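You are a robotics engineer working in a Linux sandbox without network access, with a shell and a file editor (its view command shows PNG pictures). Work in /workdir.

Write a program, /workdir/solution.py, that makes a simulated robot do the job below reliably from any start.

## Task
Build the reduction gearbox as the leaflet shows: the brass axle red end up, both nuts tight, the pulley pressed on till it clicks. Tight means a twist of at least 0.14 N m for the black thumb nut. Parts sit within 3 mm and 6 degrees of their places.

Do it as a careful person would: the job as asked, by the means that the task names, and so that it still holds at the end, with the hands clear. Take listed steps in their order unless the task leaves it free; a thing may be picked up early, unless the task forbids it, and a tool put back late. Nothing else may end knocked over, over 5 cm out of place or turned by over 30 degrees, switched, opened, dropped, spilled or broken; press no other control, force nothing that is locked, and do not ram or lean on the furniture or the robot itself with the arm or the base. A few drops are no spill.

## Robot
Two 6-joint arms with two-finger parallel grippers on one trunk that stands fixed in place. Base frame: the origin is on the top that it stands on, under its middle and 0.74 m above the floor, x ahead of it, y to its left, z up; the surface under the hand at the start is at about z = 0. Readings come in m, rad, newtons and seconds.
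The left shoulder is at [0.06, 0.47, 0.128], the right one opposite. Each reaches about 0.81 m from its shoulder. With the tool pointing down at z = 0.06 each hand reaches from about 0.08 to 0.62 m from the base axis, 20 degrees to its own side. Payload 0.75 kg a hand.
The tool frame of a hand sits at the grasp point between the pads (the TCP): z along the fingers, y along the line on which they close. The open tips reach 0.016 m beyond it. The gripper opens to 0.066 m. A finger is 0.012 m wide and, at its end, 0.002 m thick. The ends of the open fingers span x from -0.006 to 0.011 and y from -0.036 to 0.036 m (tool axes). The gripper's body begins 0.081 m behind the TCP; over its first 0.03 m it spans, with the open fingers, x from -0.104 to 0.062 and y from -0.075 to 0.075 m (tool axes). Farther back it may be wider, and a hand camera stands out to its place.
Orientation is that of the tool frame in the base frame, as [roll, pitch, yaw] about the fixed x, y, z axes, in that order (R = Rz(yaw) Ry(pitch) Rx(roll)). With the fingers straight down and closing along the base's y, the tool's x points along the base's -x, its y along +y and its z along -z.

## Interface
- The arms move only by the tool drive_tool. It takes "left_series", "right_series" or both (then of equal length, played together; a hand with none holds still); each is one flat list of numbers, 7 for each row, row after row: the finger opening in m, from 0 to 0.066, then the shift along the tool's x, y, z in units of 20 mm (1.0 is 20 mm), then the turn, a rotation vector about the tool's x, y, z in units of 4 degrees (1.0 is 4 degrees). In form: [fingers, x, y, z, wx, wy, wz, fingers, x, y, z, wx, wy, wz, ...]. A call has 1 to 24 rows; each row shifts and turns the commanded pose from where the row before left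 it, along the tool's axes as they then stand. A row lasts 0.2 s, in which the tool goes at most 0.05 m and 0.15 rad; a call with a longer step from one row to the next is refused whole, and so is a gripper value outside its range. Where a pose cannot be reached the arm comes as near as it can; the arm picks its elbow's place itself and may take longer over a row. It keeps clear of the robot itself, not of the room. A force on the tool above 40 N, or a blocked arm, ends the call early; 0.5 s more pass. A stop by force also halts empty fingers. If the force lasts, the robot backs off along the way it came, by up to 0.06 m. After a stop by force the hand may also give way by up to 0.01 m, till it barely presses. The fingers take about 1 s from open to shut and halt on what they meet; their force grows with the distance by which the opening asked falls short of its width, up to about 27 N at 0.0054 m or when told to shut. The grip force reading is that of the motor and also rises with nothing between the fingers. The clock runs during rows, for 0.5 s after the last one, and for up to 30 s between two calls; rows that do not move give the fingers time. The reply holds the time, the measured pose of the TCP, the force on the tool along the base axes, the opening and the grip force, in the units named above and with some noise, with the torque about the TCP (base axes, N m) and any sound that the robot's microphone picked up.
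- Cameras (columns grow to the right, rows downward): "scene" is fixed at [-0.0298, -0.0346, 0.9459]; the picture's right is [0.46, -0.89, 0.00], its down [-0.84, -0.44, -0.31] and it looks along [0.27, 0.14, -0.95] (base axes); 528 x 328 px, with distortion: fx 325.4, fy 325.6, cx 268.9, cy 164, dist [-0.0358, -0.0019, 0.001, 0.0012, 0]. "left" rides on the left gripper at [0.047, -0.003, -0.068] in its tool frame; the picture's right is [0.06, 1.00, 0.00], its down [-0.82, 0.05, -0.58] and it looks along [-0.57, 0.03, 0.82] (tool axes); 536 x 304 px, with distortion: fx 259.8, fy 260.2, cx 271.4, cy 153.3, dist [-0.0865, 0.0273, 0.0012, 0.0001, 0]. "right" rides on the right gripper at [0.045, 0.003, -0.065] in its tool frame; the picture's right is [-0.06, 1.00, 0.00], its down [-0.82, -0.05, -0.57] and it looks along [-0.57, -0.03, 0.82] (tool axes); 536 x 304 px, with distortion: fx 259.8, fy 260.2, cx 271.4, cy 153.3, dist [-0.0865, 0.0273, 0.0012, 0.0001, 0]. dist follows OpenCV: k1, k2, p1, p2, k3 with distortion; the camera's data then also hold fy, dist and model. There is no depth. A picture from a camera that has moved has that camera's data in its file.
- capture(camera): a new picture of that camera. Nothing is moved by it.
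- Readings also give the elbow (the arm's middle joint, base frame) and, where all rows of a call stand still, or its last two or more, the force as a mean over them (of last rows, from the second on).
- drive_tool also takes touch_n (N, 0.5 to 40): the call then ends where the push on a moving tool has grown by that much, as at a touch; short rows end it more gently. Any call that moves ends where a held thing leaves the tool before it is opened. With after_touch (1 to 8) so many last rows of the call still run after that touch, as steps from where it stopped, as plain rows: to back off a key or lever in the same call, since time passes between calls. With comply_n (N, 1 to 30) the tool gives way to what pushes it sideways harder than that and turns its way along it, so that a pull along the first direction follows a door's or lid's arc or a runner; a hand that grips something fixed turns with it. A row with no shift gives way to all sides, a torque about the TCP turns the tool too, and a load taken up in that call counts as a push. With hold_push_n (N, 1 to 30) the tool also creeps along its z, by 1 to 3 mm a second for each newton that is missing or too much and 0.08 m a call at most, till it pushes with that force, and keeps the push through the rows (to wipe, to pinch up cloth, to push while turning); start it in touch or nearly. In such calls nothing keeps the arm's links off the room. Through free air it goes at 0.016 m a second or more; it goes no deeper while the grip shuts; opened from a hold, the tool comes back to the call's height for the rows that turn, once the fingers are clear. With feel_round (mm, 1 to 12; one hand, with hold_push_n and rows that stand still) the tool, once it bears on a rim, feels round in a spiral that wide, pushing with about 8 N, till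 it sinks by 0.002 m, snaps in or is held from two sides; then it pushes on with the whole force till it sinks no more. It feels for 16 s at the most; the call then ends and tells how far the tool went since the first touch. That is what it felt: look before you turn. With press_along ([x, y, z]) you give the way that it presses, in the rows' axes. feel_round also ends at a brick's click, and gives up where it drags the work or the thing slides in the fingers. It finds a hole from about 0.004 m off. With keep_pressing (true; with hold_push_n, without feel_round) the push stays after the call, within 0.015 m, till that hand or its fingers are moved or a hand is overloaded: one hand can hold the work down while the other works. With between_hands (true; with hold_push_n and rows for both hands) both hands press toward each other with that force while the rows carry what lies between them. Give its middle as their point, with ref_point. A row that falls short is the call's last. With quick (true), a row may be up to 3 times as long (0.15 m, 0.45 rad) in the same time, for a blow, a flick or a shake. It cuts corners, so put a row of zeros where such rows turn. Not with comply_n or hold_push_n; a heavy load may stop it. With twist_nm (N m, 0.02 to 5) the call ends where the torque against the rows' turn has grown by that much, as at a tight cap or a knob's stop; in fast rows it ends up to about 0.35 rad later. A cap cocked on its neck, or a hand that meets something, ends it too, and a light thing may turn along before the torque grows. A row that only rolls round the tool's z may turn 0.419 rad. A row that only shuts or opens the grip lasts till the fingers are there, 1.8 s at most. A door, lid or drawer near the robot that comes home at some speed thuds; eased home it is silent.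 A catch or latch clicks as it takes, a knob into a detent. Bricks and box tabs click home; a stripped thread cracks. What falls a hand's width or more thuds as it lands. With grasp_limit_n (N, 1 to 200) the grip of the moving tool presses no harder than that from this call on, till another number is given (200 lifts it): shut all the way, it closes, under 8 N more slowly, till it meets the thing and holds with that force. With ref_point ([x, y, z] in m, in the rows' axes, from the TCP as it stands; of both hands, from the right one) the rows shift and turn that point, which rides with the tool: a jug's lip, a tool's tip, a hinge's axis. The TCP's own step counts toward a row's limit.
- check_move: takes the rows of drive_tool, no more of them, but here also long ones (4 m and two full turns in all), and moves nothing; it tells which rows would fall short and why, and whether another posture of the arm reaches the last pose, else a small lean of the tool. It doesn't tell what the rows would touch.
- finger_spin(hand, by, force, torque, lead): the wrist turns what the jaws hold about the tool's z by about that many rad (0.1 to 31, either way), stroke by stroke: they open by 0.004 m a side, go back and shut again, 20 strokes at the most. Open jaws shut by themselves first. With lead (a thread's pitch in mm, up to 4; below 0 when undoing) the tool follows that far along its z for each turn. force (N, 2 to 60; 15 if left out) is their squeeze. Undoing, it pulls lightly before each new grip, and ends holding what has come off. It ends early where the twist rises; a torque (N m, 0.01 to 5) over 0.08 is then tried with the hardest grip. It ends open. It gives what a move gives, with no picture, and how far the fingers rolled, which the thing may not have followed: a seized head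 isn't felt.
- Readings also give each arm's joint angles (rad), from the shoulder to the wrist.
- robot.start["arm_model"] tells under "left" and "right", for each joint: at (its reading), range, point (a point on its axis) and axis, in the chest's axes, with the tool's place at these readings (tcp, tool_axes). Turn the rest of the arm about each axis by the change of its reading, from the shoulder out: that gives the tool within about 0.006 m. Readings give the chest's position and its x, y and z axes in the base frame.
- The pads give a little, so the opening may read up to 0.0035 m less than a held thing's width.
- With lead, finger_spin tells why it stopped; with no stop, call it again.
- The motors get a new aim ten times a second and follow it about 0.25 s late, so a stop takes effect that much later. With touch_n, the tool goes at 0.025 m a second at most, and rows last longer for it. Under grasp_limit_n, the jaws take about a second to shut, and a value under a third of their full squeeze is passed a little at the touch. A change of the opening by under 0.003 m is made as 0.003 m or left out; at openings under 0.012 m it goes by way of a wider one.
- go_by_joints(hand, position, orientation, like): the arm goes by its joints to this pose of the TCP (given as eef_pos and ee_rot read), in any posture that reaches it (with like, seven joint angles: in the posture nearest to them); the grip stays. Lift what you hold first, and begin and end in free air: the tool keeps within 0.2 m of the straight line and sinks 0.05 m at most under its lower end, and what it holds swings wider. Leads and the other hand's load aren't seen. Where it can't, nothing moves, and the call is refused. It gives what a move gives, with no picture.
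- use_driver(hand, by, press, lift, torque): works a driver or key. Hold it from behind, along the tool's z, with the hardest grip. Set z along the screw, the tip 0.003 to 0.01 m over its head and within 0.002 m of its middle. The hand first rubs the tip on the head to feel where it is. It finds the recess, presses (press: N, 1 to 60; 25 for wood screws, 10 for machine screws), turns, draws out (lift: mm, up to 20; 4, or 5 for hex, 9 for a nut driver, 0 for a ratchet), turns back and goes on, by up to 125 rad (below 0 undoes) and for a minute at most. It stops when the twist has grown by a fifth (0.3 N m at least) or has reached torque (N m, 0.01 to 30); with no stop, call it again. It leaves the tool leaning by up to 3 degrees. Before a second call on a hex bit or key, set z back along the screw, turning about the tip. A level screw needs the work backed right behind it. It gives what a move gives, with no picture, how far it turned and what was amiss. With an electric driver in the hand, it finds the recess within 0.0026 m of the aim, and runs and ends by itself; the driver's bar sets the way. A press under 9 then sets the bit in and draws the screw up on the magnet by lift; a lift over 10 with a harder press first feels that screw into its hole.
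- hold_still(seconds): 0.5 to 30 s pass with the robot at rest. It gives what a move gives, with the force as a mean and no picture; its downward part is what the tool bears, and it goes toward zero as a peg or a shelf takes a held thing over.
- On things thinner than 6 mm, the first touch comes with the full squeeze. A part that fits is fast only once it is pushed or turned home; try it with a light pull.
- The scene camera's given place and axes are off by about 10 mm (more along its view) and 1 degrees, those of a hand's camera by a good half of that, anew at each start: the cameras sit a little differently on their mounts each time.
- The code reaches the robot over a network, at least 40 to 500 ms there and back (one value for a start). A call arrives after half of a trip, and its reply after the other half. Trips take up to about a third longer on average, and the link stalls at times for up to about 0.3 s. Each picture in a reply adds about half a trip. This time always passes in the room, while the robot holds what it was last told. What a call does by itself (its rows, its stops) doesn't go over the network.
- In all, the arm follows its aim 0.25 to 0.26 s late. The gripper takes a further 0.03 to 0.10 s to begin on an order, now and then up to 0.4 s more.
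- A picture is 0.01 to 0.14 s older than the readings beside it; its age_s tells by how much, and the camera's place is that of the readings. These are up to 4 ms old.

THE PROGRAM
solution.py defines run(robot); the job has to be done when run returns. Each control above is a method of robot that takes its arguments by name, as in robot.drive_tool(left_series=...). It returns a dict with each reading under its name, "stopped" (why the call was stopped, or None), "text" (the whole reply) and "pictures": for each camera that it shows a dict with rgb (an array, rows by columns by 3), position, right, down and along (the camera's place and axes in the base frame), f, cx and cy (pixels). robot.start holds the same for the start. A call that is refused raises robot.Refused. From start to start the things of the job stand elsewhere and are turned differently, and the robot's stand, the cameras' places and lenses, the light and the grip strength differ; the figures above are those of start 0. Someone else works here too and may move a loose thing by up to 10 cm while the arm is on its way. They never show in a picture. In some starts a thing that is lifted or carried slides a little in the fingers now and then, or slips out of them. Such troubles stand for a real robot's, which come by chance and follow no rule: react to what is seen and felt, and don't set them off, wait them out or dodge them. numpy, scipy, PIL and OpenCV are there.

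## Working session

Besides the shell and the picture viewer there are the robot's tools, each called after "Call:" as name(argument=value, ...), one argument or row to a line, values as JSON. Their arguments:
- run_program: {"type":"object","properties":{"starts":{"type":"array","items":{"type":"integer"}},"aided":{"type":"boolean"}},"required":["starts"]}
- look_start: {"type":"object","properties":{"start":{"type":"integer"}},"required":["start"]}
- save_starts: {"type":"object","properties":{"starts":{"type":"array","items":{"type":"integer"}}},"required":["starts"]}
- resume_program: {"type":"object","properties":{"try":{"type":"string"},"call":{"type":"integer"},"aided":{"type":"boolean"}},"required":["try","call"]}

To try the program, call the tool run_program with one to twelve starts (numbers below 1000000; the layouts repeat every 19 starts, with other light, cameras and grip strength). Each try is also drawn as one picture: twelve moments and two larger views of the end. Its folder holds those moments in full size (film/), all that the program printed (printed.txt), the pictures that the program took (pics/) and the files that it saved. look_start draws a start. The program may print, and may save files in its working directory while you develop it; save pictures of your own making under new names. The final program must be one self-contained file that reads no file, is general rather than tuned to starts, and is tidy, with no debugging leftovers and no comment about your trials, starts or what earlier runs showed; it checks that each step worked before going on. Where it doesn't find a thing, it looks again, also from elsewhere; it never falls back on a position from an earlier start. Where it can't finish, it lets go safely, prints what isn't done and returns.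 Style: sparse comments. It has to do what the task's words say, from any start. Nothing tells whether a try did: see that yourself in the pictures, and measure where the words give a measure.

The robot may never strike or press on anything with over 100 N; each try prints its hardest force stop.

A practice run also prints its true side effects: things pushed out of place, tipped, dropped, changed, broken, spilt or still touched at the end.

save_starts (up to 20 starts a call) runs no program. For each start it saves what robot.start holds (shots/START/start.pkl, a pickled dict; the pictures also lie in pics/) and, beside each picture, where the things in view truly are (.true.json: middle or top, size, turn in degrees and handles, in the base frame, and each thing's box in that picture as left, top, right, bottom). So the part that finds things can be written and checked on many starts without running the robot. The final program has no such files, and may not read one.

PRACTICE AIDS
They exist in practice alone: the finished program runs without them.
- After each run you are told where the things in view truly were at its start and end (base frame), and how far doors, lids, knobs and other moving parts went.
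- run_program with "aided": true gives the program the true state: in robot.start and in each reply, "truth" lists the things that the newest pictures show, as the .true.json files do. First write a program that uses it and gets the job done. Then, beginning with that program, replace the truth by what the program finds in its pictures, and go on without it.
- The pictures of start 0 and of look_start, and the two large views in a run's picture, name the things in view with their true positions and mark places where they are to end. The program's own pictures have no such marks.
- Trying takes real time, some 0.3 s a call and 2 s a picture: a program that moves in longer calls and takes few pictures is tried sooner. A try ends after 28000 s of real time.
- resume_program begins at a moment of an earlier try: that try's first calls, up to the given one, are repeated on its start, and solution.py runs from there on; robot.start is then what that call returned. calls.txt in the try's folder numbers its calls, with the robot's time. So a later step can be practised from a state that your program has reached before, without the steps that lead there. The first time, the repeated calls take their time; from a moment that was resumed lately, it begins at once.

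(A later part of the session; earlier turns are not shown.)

```bash
cd /workdir && cat src/c_vision.py src/d_arm.py
```

```text
# ---------------------------------------------------------------- pictures

SIGHT = 460.
# Corners of a finger in the tool's frame; y counts outward from its pad.
FINGER = np.array([[8.4, 0.25, 19.1], [-1.5, 0, 17.7], [15.6, 19.8, -20], [-15.3, 3.9, -20],
                   [22.5, 36, -50], [-26, 7, -50], [27, 5.5, -47], [-20, 45, -68], [15, 50, -68]])


def finger_corners(gap, side):
    return (FINGER + [0, gap / 2, 0]) * [1, side, 1]


class Fingers:
    """The fingers' sharp edges, which show where the camera sits on the hand."""

    def __init__(self, gap):
        edges = []
        for side in (-1, 1):
            near, far, outer, inner = finger_corners(gap, side)[:4]
            for a, b, start, end in ((near, outer, .04, .75), (far, inner, .04, .9), (near, far, .15, .85)):
                edges.append(segment(a + (b - a) * start, a + (b - a) * end, 1.2))
        self.fixed = np.vstack(edges)

    def edges(self, eye):
        return self.fixed


class Fit(NamedTuple):
    """A shape found in a picture. The last three tell what the picture alone says, in the camera's frame."""
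    pose: np.ndarray
    spread: np.ndarray
    support: float
    seen: float
    relative: np.ndarray
    information: np.ndarray
    pull: np.ndarray


def spread_of(*sigmas):
    """Covariance of a twist, from three spreads in mm and three in degrees."""
    return np.diag(np.r_[sigmas[:3], np.radians(sigmas[3:])] ** 2)


@lru_cache(None)
def paint_kernels(size, yaw, step):
    """Averaging kernels over a patch of paint and over a band round it."""
    n = int((norm(size) + 10) / step)
    points = grid(*[np.arange(-n, n + 1) * step] * 2) @ rot(0, 0, yaw)[:2, :2]
    out = (abs(points) - size).max(1) if np.ndim(size) else norm(points, axis=1) - size
    return [(mask / mask.sum()).astype(np.float32).reshape(2 * n + 1, -1) for mask in (out < 0, abs(out - 5) < 3)]


class View:
    """A picture of a hand's camera."""

    def __init__(self, picture, arm):
        self.arm, self.gap = arm, arm.gap
        self.q = arm.solve(camera_pose(picture) @ inv(arm.told_mount))
        self.focal = np.array([picture['f'], picture['fy']])
        self.centre = np.array([picture['cx'], picture['cy']])
        self.lens = picture['dist']
        self.rgb = picture['rgb']
        self.size = np.array(self.rgb.shape[1::-1])
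        self.prepare()

    def prepare(self):
        """Takes up the arm's present calibration."""
        self.tool = self.arm.pose(self.q)
        self.camera = self.tool @ self.arm.mount
        self.eye = self.camera[:3, 3]
        self.free = np.ones(self.rgb.shape[:2], np.uint8)
        for side in (-1, 1):
            corners = apply(inv(self.arm.mount), finger_corners(self.gap, side))
            outline = np.vstack([segment(a, b, 2)[:, :3] for a, b in itertools.combinations(corners, 2)] + [corners])
            hull = cv2.convexHull(self.project(outline[outline[:, 2] > 3]).round().astype(np.int32))
            cv2.fillConvexPoly(self.free, hull, 0)
        self.free = cv2.erode(self.free, np.ones((5, 5), np.uint8), borderValue=0)

    @cached_property
    def image(self):
        return cv2.GaussianBlur(self.rgb.astype(np.float32) / 255, (0, 0), 0.6)

    @cached_property
    def slopes(self):
        root = np.sqrt(self.image + 0.05)
        u, v = (cv2.Sobel(root, cv2.CV_32F, *order, scale=0.25) for order in ((1, 0), (0, 1)))
        return np.dstack([(u * u).sum(2), (u * v).sum(2), (v * v).sum(2)])

    @cached_property
    def colours(self):
        """For each colour's name, a map that is about 1 higher on that colour than around it."""
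        hue, strength, value = cv2.split(cv2.cvtColor(self.image, cv2.COLOR_RGB2HSV))
        hue = (hue + 60) % 360 - 60

        def tint(low, high, least):
            return (np.minimum(hue - low, high - hue) / 4).clip(0, 1) * ((strength - least) / 0.12).clip(0, 1)

        blue = np.log((self.image[..., 2] + 0.05) / (self.image[..., 1] + 0.05))
        blue = (blue - np.percentile(blue[self.free > 0], 30) - 0.04) / 0.06
        dark, pale = -np.log(value + 0.03), np.log(self.image.min(2).clip(0.35))
        return {'red': tint(-15, 16, 0.3), 'orange': tint(13, 40, 0.3), 'yellow': tint(34, 60, 0.4),
                'green': tint(110, 152, 0.24), 'brass': np.maximum(tint(30, 80, 0.1), (value - 0.93) / 0.06),
                'blue': blue.clip(0, 1) * (value > 0.2), 'black': 1.3 * dark, 'dark': 2.5 * dark, 'pale': 3 * pale}

    def project(self, points):
        """Pixels of points in the camera's frame."""
        depth = np.maximum(points[..., 2], 1e-3)
        x, y = points[..., 0] / depth, points[..., 1] / depth
        k1, k2, p1, p2, k3 = self.lens
        r2 = np.minimum(x * x + y * y, 2.5)
        gain = 1 + r2 * (k1 + r2 * (k2 + r2 * k3))
        pixels = np.stack([x * gain + 2 * p1 * x * y + p2 * (r2 + 2 * x * x),
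                           y * gain + 2 * p2 * x * y + p1 * (r2 + 2 * y * y)], -1)
        return (pixels * self.focal + self.centre).clip(-3000, 3000)

    @staticmethod
    def sample(image, pixels):
        return cv2.remap(image, pixels.astype(np.float32), None, cv2.INTER_LINEAR)

    def shows(self, points, others=()):
        """Which of these points of the room are in plain view."""
        shown = self.sample(self.free, self.project(apply(inv(self.camera), points))[None])[0] > 0
        for thing in others:
            local = inv(thing.pose)
            shown &= ~thing.shape.hides(apply(local, points), apply(local, self.eye), -0.4)
        return shown

    def outline(self, shape, pose, others):
        """A shape's edges in plain view, and their share of those that face the camera."""
        edges = shape.edges(apply(inv(pose), self.eye))
        if others is None:
            return edges, 1.
        shown = self.shows(apply(pose, edges[:, :3]), others)
        return edges[shown], shown.mean()

    def place_edges(self, edges, relative):
        pixels = self.project(apply(relative, edges[:, :3]))
        along = self.project(apply(relative, edges[:, :3] + 0.1 * edges[:, 3:])) - pixels
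        along /= norm(along, axis=1, keepdims=True) + 1e-9
        return pixels, along, along[:, ::-1] * [-1, 1]

    def search(self, shape, pose, reach, step, others=(), turns=(0,), plenty=0.06):
        """The pose within reach, along its own axes, where the shape's edges match the picture's best."""
        offsets = step * grid(*(range(-n, n + 1) for n in np.round(np.divide(reach, step)).astype(int)))
        blur = 0.35 * step * self.focal[0] / max(norm(pose[:3, 3] - self.eye), 60)
        image = cv2.GaussianBlur(self.slopes, (0, 0), blur) * hypot(1, blur)
        shifts = offsets @ pose[:3, :3].T
        best = -1, pose
        for turned in (pose @ flat(0, 0, turn) for turn in turns):
            edges = self.outline(shape, turned, others)[0]
            if len(edges) < 6:
                continue
            relative = inv(self.camera) @ turned
            u, v = self.place_edges(edges, relative)[2].T
            points = apply(relative, edges[:, :3]) + (shifts @ self.camera[:3, :3])[:, None]
            slopes = self.sample(image, self.project(points))
            across = (slopes * np.c_[u * u, 2 * u * v, v * v]).sum(2).clip(0)
            along = (slopes[..., 0] + slopes[..., 2] - across).clip(0)
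            contrast = (np.sqrt(across) - np.sqrt(along)).clip(0)
            scores = (contrast / (contrast + plenty)).mean(1)
            if scores.max() > best[0]:
                best = scores.max(), shift(*shifts[scores.argmax()]) @ turned
        return best[1]

    def nearest_edges(self, edges, relative, reach):
        """For each edge point: the picture's edge near it, the normal, its weight and its bright side."""
        pixels, along, normals = self.place_edges(edges, relative)
        steps = np.arange(-reach - 1, reach + 1.1, 0.5)
        line = pixels[:, None] + steps[:, None] * normals[:, None]
        profile = sum(self.sample(self.image, line + k * along[:, None]) for k in (-0.8, 0, 0.8)) / 3
        change, steps = profile[:, 2:] - profile[:, :-2], steps[1:-1]
        slope = norm(change, axis=2)
        peaks = (slope[:, 1:-1] >= slope[:, 2:]) & (slope[:, 1:-1] > slope[:, :-2])
        merit = peaks * np.sqrt(slope[:, 1:-1]) * np.exp(-0.5 * (steps[1:-1] / reach) ** 2)
        i, j = np.arange(len(edges)), merit.argmax(1) + 1
        a, b, c = slope[i, j - 1], slope[i, j], slope[i, j + 1]
        offset = (steps[j] + 0.25 * (a - c) / np.minimum(a - 2 * b + c, -1e-9)).clip(-reach, reach)
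        weights = ((b / np.sqrt(profile[i, j].mean(1) + 0.05) - 0.016) / 0.06).clip(0, 1) * peaks.any(1)
        return pixels + offset[:, None] * normals, normals, weights, np.sign(change[i, j].sum(1))

    def fit(self, shape, pose, spread, others=(), start=None, reaches=(3, 2, 1.5)):
        """Moves a shape that is expected at pose till its edges lie on the picture's."""
        prior = np.zeros((7, 7))
        prior[:6, :6], prior[6, 6] = np.linalg.inv(spread), 0.2 ** -2
        expected, relative = (inv(self.camera) @ M for M in (pose, pose if start is None else start))
        bleed = 0.
        for reach in reaches:
            edges, seen = self.outline(shape, self.camera @ relative, others)
            if len(edges) < 6:
                return Fit(pose, spread, 0., 0., expected, np.zeros((6, 6)), np.zeros(6))
            found, normals, weights, bright = self.nearest_edges(edges, relative, reach)
            for _ in range(3):
                points = apply(relative, edges[:, :3])
                miss = ((self.project(points) - found) * normals).sum(1) + bleed * bright
                gain = normals * self.focal / points[:, 2:]
                gain = np.c_[gain, -(gain * points[:, :2]).sum(1) / points[:, 2]] @ relative[:3, :3]
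                J = np.c_[gain, np.cross(edges[:, :3], gain), bright]
                trust = weights / (1 + (miss / (0.3 * reach)) ** 2) / 0.4 ** 2 * min(1, 60 / len(edges))
                H, g = J.T @ (J * trust[:, None]), J.T @ (trust * miss)
                step = -np.linalg.solve(H + prior, g + prior @ np.r_[untwist(inv(expected) @ relative), bleed])
                relative, bleed = relative @ twist(step[:6]), bleed + step[6]
        support = np.mean(np.sqrt(weights) * np.exp(-0.5 * (miss / 0.7) ** 2))
        information = H[:6, :6] - np.outer(H[:6, 6], H[:6, 6]) / (H[6, 6] + prior[6, 6])
        pull = -np.linalg.solve(information + 0.01 * prior[:6, :6], (g + H @ step)[:6])
        return Fit(self.camera @ relative, np.linalg.inv(information + prior[:6, :6]), support, seen,
                   relative, information, pull)

    def contrast(self, colour, size, ground, step, yaws):
        """For each yaw, a map over ground of how much a patch of that size stands out in that colour."""
        points = apply(inv(self.camera), ground)
        pixels = self.project(points)
        free = self.sample(self.free, pixels) * (points[..., 2] > 20) * ((points ** 2).sum(2) < SIGHT ** 2)
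        layer = np.dstack([self.sample(self.colours[colour], pixels) * free, free]).astype(np.float32)
        for yaw in yaws:
            inside, around = (cv2.filter2D(layer, -1, kernel, borderType=cv2.BORDER_CONSTANT)
                              for kernel in paint_kernels(size, yaw, step))
            contrast = inside[..., 0] / (inside[..., 1] + 0.01) - around[..., 0] / (around[..., 1] + 0.01)
            yield np.where((inside[..., 1] > 0.6) & (around[..., 1] > 0.4) & (contrast > 0.1), contrast.clip(0, 1), -9)

    def proposals(self, shape, floor, centre, reach, most):
        """Poses on a level floor, near centre, where the picture has the shape's colours."""
        step = 2.5 if shape.round else 4.
        axis = np.arange(-reach - shape.radius - 8, reach + shape.radius + 8, step, np.float32)
        ground = grid(axis + centre[0], axis + centre[1], [floor]).reshape(len(axis), len(axis), 3)
        yaws = [0.] if shape.round else np.radians(np.arange(0, 360, 7.5))
        scores = np.zeros((len(yaws), len(axis), len(axis)), np.float32)
        for colour, x, size, z in reversed(shape.paint):
            maps = list(self.contrast(colour, size, ground + z * UP, step, yaws[:24 if np.ndim(size) else 1]))
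            if x:
                maps = [cv2.dilate(maps[0], np.ones((3, 3), np.uint8))]
            for score, yaw, contrast in zip(scores, yaws, itertools.cycle(maps)):
                score += np.roll(contrast, (-round(x * cos(yaw) / step), -round(x * sin(yaw) / step)), (0, 1))
            if scores.max() < 0:
                return []
        best, found = scores.max(0) / len(shape.paint), []
        while len(found) < most and best.max() > 0.25:
            i, j = np.unravel_index(best.argmax(), best.shape)
            found.append((best[i, j], flat(*ground[i, j, :2], yaws[scores[:, i, j].argmax()], floor)))
            best[np.hypot.outer(axis - axis[i], axis - axis[j]) < shape.radius + 6] = 0
        return found

    def match(self, shape, pose, reach, spread, others=()):
        """Searches near pose, within reach along its axes, and then fits."""
        turns = np.radians([-3, 0, 3]) * min(1, max(reach) / 5) if not shape.round else [0]
        if shape.teeth and norm(pose[:3, 3] - self.eye) < TEETH_RANGE:
            turns = np.arange(5) / 5 * 2 * pi / shape.teeth[0]
        step = max(0.5, max(reach) / 7, np.prod(np.add(reach, 0.25)) ** (1 / 3) / 6)
        start = self.search(shape, pose, reach, step, others, turns)
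        if shape.round:
            pose = frame(start[:3, :3], pose[:3, 3])
        return self.fit(shape, pose, spread, others, start)

    def fit_mount(self):
        """Finds where the camera truly sits, from the fingers in the picture."""
        fingers, start = Fingers(self.gap), self.tool
        for reach, step in (((20, 16, 24), 2), ((3, 3, 5), 0.5)):
            start = self.search(fingers, start, reach, step, None, plenty=0.5)
        fit = self.fit(fingers, self.tool, spread_of(8, 8, 10, 0.5, 0.5, 0.5), None, start)
        return inv(fit.relative), fit

# ---------------------------------------------------------------- arms

JOINTS = [0, 1, 3, 4, 5, 6]
OPEN = 66.


class Arm:
    """One arm. Joint values q are the motors' readings; pose(q) is where the tool truly is."""

    def __init__(self, robot, side):
        self.robot, self.side = robot, side
        start = robot.start
        model = start['arm_model'][side]
        points = np.array(model['point']) * 1000
        self.shoulder = points[1] + np.array(start['chest position']) * 1000
        upper = points[3] - points[1]
        self.upper, self.fore = norm(upper), norm(points[5] - points[3])
        self.hand = norm(np.array(model['tcp']) * 1000 - points[5])
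        self.bend = asin(np.cross(model['axis'][1], UP) @ upper / self.upper) - model['at'][1]
        self.mirror = np.sign(model['axis'][0][2])
        self.signs = np.array([self.mirror, 1, 1, self.mirror, 1, self.mirror])
        self.low, self.high = np.array(model['range'])[JOINTS].T
        self.errors, self.offset = np.zeros(len(ERROR_PRIOR)), np.eye(4)
        self.band, self.sag = FRICTION.copy(), SAG.copy()
        self.grip = OPEN
        self.read(start)
        self.aim = self.q.copy()
        self.told_mount = inv(self.chain(self.q)[0]) @ camera_pose(start['pictures'][side])
        self.mount = self.told_mount

    def chain(self, q):
        """The tool's frame, and each joint's axis and a point on it."""
        R1 = rot(0, 0, q[0])
        elbow = self.shoulder + R1 @ [sin(q[1] + self.bend), 0, cos(q[1] + self.bend)] * self.upper
        R3 = R1 @ rot(0, q[1] + q[2] - pi / 2, 0)
        wrist = elbow + R3[:, 0] * self.fore
        R4 = R3 @ rot(q[3], 0, 0)
        R = R4 @ rot(0, q[4] + pi / 2, 0) @ rot(0, 0, q[5])
        axes = np.array([UP, R1[:, 1], R1[:, 1], R3[:, 0], R4[:, 1], R[:, 2]])
        points = np.array([self.shoulder, self.shoulder, elbow, wrist, wrist, wrist])
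        return frame(R, wrist + R[:, 2] * self.hand), axes, points

    def solve(self, T):
        d = T[:3, 3] - T[:3, 2] * self.hand - self.shoulder
        span = min(norm(d), self.upper + self.fore - 0.01)
        inner = acos((self.upper ** 2 + span ** 2 - self.fore ** 2) / (2 * self.upper * span))
        outer = acos((span ** 2 - self.upper ** 2 - self.fore ** 2) / (2 * self.upper * self.fore))
        q = [atan2(d[1], d[0]), atan2(hypot(d[0], d[1]), d[2]) - inner - self.bend, outer + self.bend]
        W = (rot(0, 0, q[0]) @ rot(0, q[1] + q[2] - pi / 2, 0)).T @ T[:3, :3] @ rot(0, -pi / 2, 0)
        return np.array(q + [atan2(W[1, 0], -W[2, 0]), acos(np.clip(W[0, 0], -1, 1)), atan2(W[0, 1], W[0, 2])])

    def jacobian(self, q, point=None):
        T, axes, points = self.chain(q)
        point = T[:3, 3] if point is None else point
        return np.vstack([np.cross(axes, point - points).T, axes.T])

    def error_terms(self, q):
        """How zero offsets, give under the arm's weight and play turn each joint."""
        T, axes, points = self.chain(q)
        lever = np.cross(apply(T, HAND_MASS) - points, -UP)
        load = (lever * axes).sum(1) / 100
        return np.hstack([np.eye(6), np.diag(load - [0, 4.5, 2.8, 0, 0, 0])[:, 1:5],
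                          np.diag(np.tanh(load * 15))[:, 3:5]])

    def wobble(self, q):
        """Covariance of the hand's twist in the room that no calibration explains."""
        J, A = self.jacobian(q, np.zeros(3)), adjoint(self.chain(q)[0])
        return J @ np.diag(JOINT_WOBBLE ** 2) @ J.T + A @ spread_of(.25, .25, .25, .05, .05, .05) @ A.T

    def links(self, q):
        return q + self.error_terms(q) @ self.errors

    def pose(self, q=None):
        return self.chain(self.links(self.q if q is None else q))[0] @ self.offset

    def joints(self, T):
        q = self.solve(T @ inv(self.offset))
        return q - self.error_terms(q - self.errors[:6]) @ self.errors

    def read(self, reply):
        side = self.side
        self.reply = reply
        R = Rotation.from_euler('xyz', reply[side + '_ee_rot']).as_matrix()
        self.q = self.solve(frame(R, np.array(reply[side + '_eef_pos']) * 1000))
        self.gap = reply[side + '_finger_gap'] * 1000
        self.force = np.array(reply.get(side + '_mean force', reply[side + '_wrist_force']))

    def send(self, aims, **options):
        """Plays a list of joint aims, one row each."""
        for first in range(0, len(aims), 24):
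            series, last = [], self.chain(self.aim)[0]
            for aim in aims[first:first + 24]:
                T = self.chain(aim)[0]
                step = untwist(inv(last) @ T)
                series += [self.grip / 1000, *(step[:3] / 20), *(step[3:] / radians(4))]
                last, self.aim = T, aim
            self.read(self.robot.drive_tool(**{self.side + '_series': [float(v) for v in series]}, **options))
            if self.reply['stopped']:
                self.aim = self.q.copy()
                return False
        return True

    def track(self, path, learn=True):
        """Follows a joint path. Each aim leads its joint by the friction, and at the end lets off."""
        start, last, aims, way = self.q, self.q, [], np.zeros(6)
        for q in path:
            moves = abs(q - last) > 0.001
            way, last = np.where(moves, np.sign(q - last), way), np.where(moves, q, last)
            aims.append(q - self.sag + way * self.band)
        done = self.send(self.spaced(aims + [aims[-1], path[-1] - self.sag]))
        if done and learn:
            miss = np.clip(self.q - path[-1], -0.01, 0.01) * abs(way)
            self.sag += 0.6 * miss
            self.band = np.clip(self.band - 0.1 * miss * way, 0.4 * FRICTION, 2 * FRICTION)
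        return done

    def spaced(self, aims):
        out, last = [], self.aim
        for aim in aims:
            step = untwist(inv(self.chain(last)[0]) @ self.chain(aim)[0])
            n = int(max(norm(step[:3]) / 42, norm(step[3:]) / 0.135, abs(aim - last).max() / 0.2)) + 1
            out += [last + (aim - last) * (i + 1) / n for i in range(n)]
            last = aim
        return out

    def line(self, T, step, start=None):
        """Joint path on which the tool goes straight and turns evenly."""
        q0, q1 = self.q if start is None else start, self.joints(T)
        A, B = self.chain(q0)[0], self.chain(q1)[0]
        spin = q1[5] - q0[5]
        n = int(max(norm(B[:3, 3] - A[:3, 3]) / step, abs(q1 - q0).max() / 0.13)) + 1
        path = []
        for t in np.arange(1, n + 1) / n:
            z = A[:3, 2] * (1 - t) + B[:3, 2] * t
            z /= norm(z)
            y = np.cross(z, [1, 0, 0])
            y /= norm(y)
            q = self.solve(frame(np.c_[np.cross(y, z), y, z], A[:3, 3] * (1 - t) + B[:3, 3] * t))
            path.append(np.r_[q[:5], q0[5] + spin * t])
        return path

    def go(self, T, step=30., learn=True):
        return self.track(self.line(T, step), learn)

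    def look(self):
        return View(self.robot.capture(camera=self.side)['pictures'][self.side], self)

    def polar(self, radius, inward, lean, height):
        yaw = -radians(inward) * np.sign(self.shoulder[1])
        return frame(tool_down(yaw, radians(lean)), (*self.shoulder[:2] + [radius * cos(yaw), radius * sin(yaw)], height))

    def fingers(self, gap, **options):
        self.grip = gap
        self.send([self.aim], **options)

    def sync(self):
        """Gives the arm an absolute aim at the place where it stands."""
        self.aim = self.q.copy()
        T = self.chain(self.aim)[0]
        self.read(self.robot.go_by_joints(
            hand=self.side, position=(T[:3, 3] / 1000).tolist(),
            orientation=Rotation.from_matrix(T[:3, :3]).as_euler('xyz').tolist(),
            like=np.insert(self.aim * self.signs, 2, 0).tolist()))


FRICTION = np.array([4., 12., 9., 2.5, 3., 3.]) / 1000
SAG = np.array([0., 16., 10., 0., -1., 0.]) / 1000
JOINT_WOBBLE = np.radians([0.07, 0.07, 0.07, 0.2, 0.15, 0.15])
OFFSET_PRIOR = spread_of(0.6, 0.6, 1.5, 0.25, 0.25, 0.25)
HAND_MASS = np.array([-10., 0., -110.])
ERROR_PRIOR = np.radians([0.7, 0.7, 0.7, 2.5, 2.5, 3., .1, .1, .5, .5, .2, .2])


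def camera_pose(picture):
    U, _, V = np.linalg.svd(np.array([picture['right'], picture['down'], picture['along']]).T)
    return frame(U @ V, np.array(picture['position']) * 1000)
```

```bash
cd /workdir && cat src/e_calib.py src/f_world.py
```

```text
# ---------------------------------------------------------------- calibration

def calibrate(sightings, rounds=6):
    """Least squares for the arms' errors and the things' places, from (view, thing, fit) triples."""
    views, things = (list(dict.fromkeys(s[k] for s in sightings)) for k in (0, 1))
    arms = list(dict.fromkeys(view.arm for view in views))
    index, total, n = {}, 0, len(ERROR_PRIOR)
    for items, size in ((arms, n + 6), (views, 6), (things, 3)):
        for item in items:
            index[item], total = np.arange(total, total + size), total + size
    wobbles = {view: np.zeros(6) for view in views}
    floor = spread_of(0.2, 0.2, 0.4, 0.5, 0.5, 0.1)
    for turn in range(rounds):
        H, g = np.eye(total) * 1e-6, np.zeros(total)

        def add(columns, J, weight, miss):
            H[np.ix_(columns, columns)] += J.T @ weight @ J
            g[columns] += J.T @ weight @ miss

        for arm in arms:
            add(index[arm][:n], np.eye(n), np.diag(ERROR_PRIOR ** -2), arm.errors)
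            add(index[arm][n:], np.eye(6), np.linalg.inv(OFFSET_PRIOR), untwist(arm.offset))
        for view in views:
            weight, miss = np.linalg.inv(view.arm.wobble(view.q)), wobbles[view]
            add(index[view], np.eye(6), weight / (1 + miss @ weight @ miss / 30), miss)
        for view, thing, fit in sightings:
            arm = view.arm
            tool = arm.pose(view.q)
            camera = twist(wobbles[view]) @ tool @ arm.mount
            pose, weight = thing.pose, np.linalg.solve(np.eye(6) + fit.information @ floor, fit.information)
            if thing.shape.round:
                pose = frame(rot(0, 0, heading(camera @ fit.relative)), pose[:3, 3])
                weight = weight - np.outer(weight[5], weight[5]) / (weight[5, 5] + 1e-6)
            miss = untwist(inv(camera @ fit.relative) @ pose) - fit.pull
            by_camera = np.hstack([arm.jacobian(arm.links(view.q), np.zeros(3)) @ arm.error_terms(view.q),
                                   adjoint(tool), np.eye(6)])
            by_thing = adjoint(inv(pose) @ thing.pose)[:, [0, 1, 5]]
            tolerance = 20 * 10 ** max(0, 3 - turn)
            add(np.r_[index[arm], index[view], index[thing]], np.hstack([-adjoint(inv(pose)) @ by_camera, by_thing]),
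                weight / (1 + miss @ weight @ miss / tolerance), miss)
        step = -np.linalg.solve(H, g)
        for arm in arms:
            arm.errors = arm.errors + step[index[arm][:n]]
            arm.offset = arm.offset @ twist(step[index[arm][n:]])
        for view in views:
            wobbles[view] += step[index[view]]
        for thing in things:
            x, y, yaw = step[index[thing]]
            thing.pose = thing.pose @ flat(x, y, 0 if thing.shape.round else yaw)
    return wobbles


# ---------------------------------------------------------------- the table

# Survey poses round a shoulder: radius, degrees toward the other arm, degrees of lean.
SURVEY = [(150, -10, -18), (150, 35, -18), (150, 80, -18), (300, 85, -10), (300, 57, -10), (300, 28, -10),
          (300, 0, -10), (420, 15, 0), (450, 35, 0), (500, 52, 5), (470, 68, 0)]
LOOSE = {'motor': 1, 'long collar': 1, 'short collar': 1, 'white gear': 1, 'yellow gear': 1, 'green gear': 1,
         'thumb nut': 2, 'pulley': 1}
REST_HEIGHT = 12.
ON_TABLE = spread_of(4, 4, 0.1, 0.1, 0.1, 4)


def own_axes(spread, pose, axes=np.eye(4)):
    """A twist's covariance, given along axes, in the frame of pose."""
    A = adjoint(inv(pose) @ axes)
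    return A @ spread @ A.T


def level(pose, floor):
    return flat(*pose[:2, 3], heading(pose), floor)


def apart(a, b):
    return norm(a[:2, 3] - b[:2, 3])


def sight(view, kind, floor=0., near=None, reach=300., doubt=1., others=(), most=3):
    """Likely places of a kind of thing in a picture, the best first, as (merit, fit).

    doubt tells how many times worse than a calibrated one the camera's pose is known.
    """
    shape, found = SHAPES[kind], []
    centre = view.eye + 200 * view.camera[:3, 2] if near is None else near
    for colour, pose in view.proposals(shape, floor, centre, reach, most):
        if view.outline(shape, pose, others)[1] < (0.7 if shape.round else 0.35):
            continue
        spread = ON_TABLE + own_axes(spread_of(1.5, 1.5, 1.5, 0.3, 0.3, 0.3), pose, view.camera) * doubt ** 2
        fit = view.match(shape, pose, (5, 5, 0), spread, others)
        if not shape.round:
            fit = view.fit(shape, pose, spread, others, fit.pose, (8, 6, 4, 3, 2, 1.5) if doubt > 2 else (3, 2, 1.5))
        if fit.seen > (0.8 if shape.round else 0.4):
            found.append((fit.support * min(1., 0.5 + 0.7 * colour), fit))
    return sorted(found, key=lambda pair: -pair[0])


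def gather(views, kind, floor, doubt, least, taken=()):
    """Groups the sightings of a kind by place. Gives (thing, sightings), the best attested first."""
    groups, tolerance = [], 10 * doubt
    found = [(merit, view, fit) for view in views for merit, fit in sight(view, kind, floor, doubt=doubt)]
    for merit, view, fit in sorted(found, key=lambda item: -item[0]):
        pose = level(fit.pose, floor)
        if merit < least or any(thing.covers(pose) for thing in taken):
            continue
        for group in groups:
            thing = group[1]
            if apart(thing.pose, pose) < tolerance and (thing.shape.round or abs(heading(inv(pose) @ thing.pose)) < 0.3):
                break
        else:
            group = [0., Thing(kind, pose), []]
            groups.append(group)
        group[0] += (merit - least + 0.05) * fit.seen
        group[2].append((view, group[1], fit))
    return [group[1:] for group in sorted(groups, key=lambda group: -group[0])]


# ---------------------------------------------------------------- planning

def hand_points(gap):
    """Points on the fingers, and on the gripper's body with its camera."""
    levels = np.arange(TIP, -70, -6.)
    back, front, thick = (np.interp(-levels, [-TIP, 20, 45, 70], values)
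                          for values in ([-4, -15, -24, -30], [10, 16, 27, 30], [2, 20, 33, 40]))
    fingers = np.vstack([np.c_[back + (front - back) * u, side * (gap / 2 + thick * v), levels] for side in (-1, 1)
                         for u, v in ((0, 0), (1, 0), (0, .5), (1, .5), (0, 1), (.5, 1), (1, 1))])
    body = np.vstack([grid(np.linspace(-104, 62, 11), np.linspace(-75, 75, 9), [-81]),
                      grid([-104, -20, 62], [-75, 0, 75], [-111, -150]),
                      grid([64], [-21, 0, 21], [-56]), grid([80], [-21, 21], [-75])])
    return fingers, body


TIP = 16.
TRUNK = Shape(cores=[(0, 52, 0, 110), (0, 28, 0, 900)])
ARM_FOOT = Shape(cores=[(0, 95, 0, 20), (0, 55, 0, 170)])
REST = Shape(blocks=[(62, 13, 0, REST_HEIGHT)])


class Room:
    """What is known of the things round the robot."""

    def __init__(self, arms):
        self.things = []
        self.fixtures = [(TRUNK, np.eye(4))] + [(ARM_FOOT, flat(*arm.shoulder[:2])) for arm in arms]
        self.leaflet = None

    def near(self, pose, *but, within=160.):
        return [thing for thing in self.things
                if thing not in but and apart(thing.pose, pose) < within + thing.shape.radius]

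    def clearance(self, points, but=(), fixtures_only=False):
        centre = points.mean(0)
        spread = norm(points - centre, axis=1).max() + 40
        solids = self.fixtures + [(thing.shape, thing.pose) for thing in self.things
                                  if thing not in but and not fixtures_only]
        return min([40.] + [shape.distance(apply(inv(pose), points)).min() for shape, pose in solids
                            if norm(pose[:2, 3] - centre[:2]) < spread + shape.radius
                            and points[:, 2].min() < pose[2, 3] + shape.height + 40])

    def strain(self, arm, T):
        """How awkward a pose is for the arm's joints; infinite where it is out of reach."""
        q = arm.joints(T)
        if q[2] < 0.5 or q[2] > 2.7 or abs(q[3]) > 1.2 or q[4] < 0.4 or (np.minimum(q - arm.low, arm.high - q) < 0.1).any():
            return np.inf
        return (max(0, 1.15 - q[2]) / 0.35) ** 2 + 0.4 * q[3] ** 2 + 0.03 * q[5] ** 2 + max(0, q[4] - 1.9) * 5

    def risk(self, arm, T, gap, but=()):
        """How near the hand comes to things; infinite where it would touch."""
        fingers, body = (apply(T, points) for points in hand_points(gap))
        _, _, joints = arm.chain(arm.joints(T))
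        forearm = np.linspace(joints[2], joints[3], 12)
        margins = np.array([self.clearance(fingers, but) - 1, self.clearance(body, but) - 4,
                            self.clearance(forearm, but, True) - 36])
        if margins.min() < 0:
            return np.inf
        cost = 3 * max(0, 1 - margins[0] / 8) ** 2 + 3 * max(0, 1 - margins[1] / 25) ** 2
        if self.leaflet is not None:
            points = np.vstack([fingers, body])
            beyond = (points[:, 0] - self.leaflet - 0.45 * points[:, 2])[points[:, 2] < 280].max(initial=-99)
            cost += (max(0, beyond + 10) / 15) ** 2
        return cost

    def best_pose(self, arm, poses, gap, but=(), rises=(0.,)):
        """The cheapest of (cost, pose) pairs that the arm reaches freely, also when raised by rises."""
        rated = [(cost + max(self.strain(arm, shift(0, 0, rise) @ T) for rise in (rises[0], rises[-1])), T)
                 for cost, T in poses]
        best = np.inf, None
        for cost, T in sorted(rated, key=lambda pair: pair[0]):
            if cost >= best[0]:
                break
            cost += max(self.risk(arm, shift(0, 0, rise) @ T, gap, but) for rise in rises)
            if cost < best[0]:
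                best = cost, T
        return best
```

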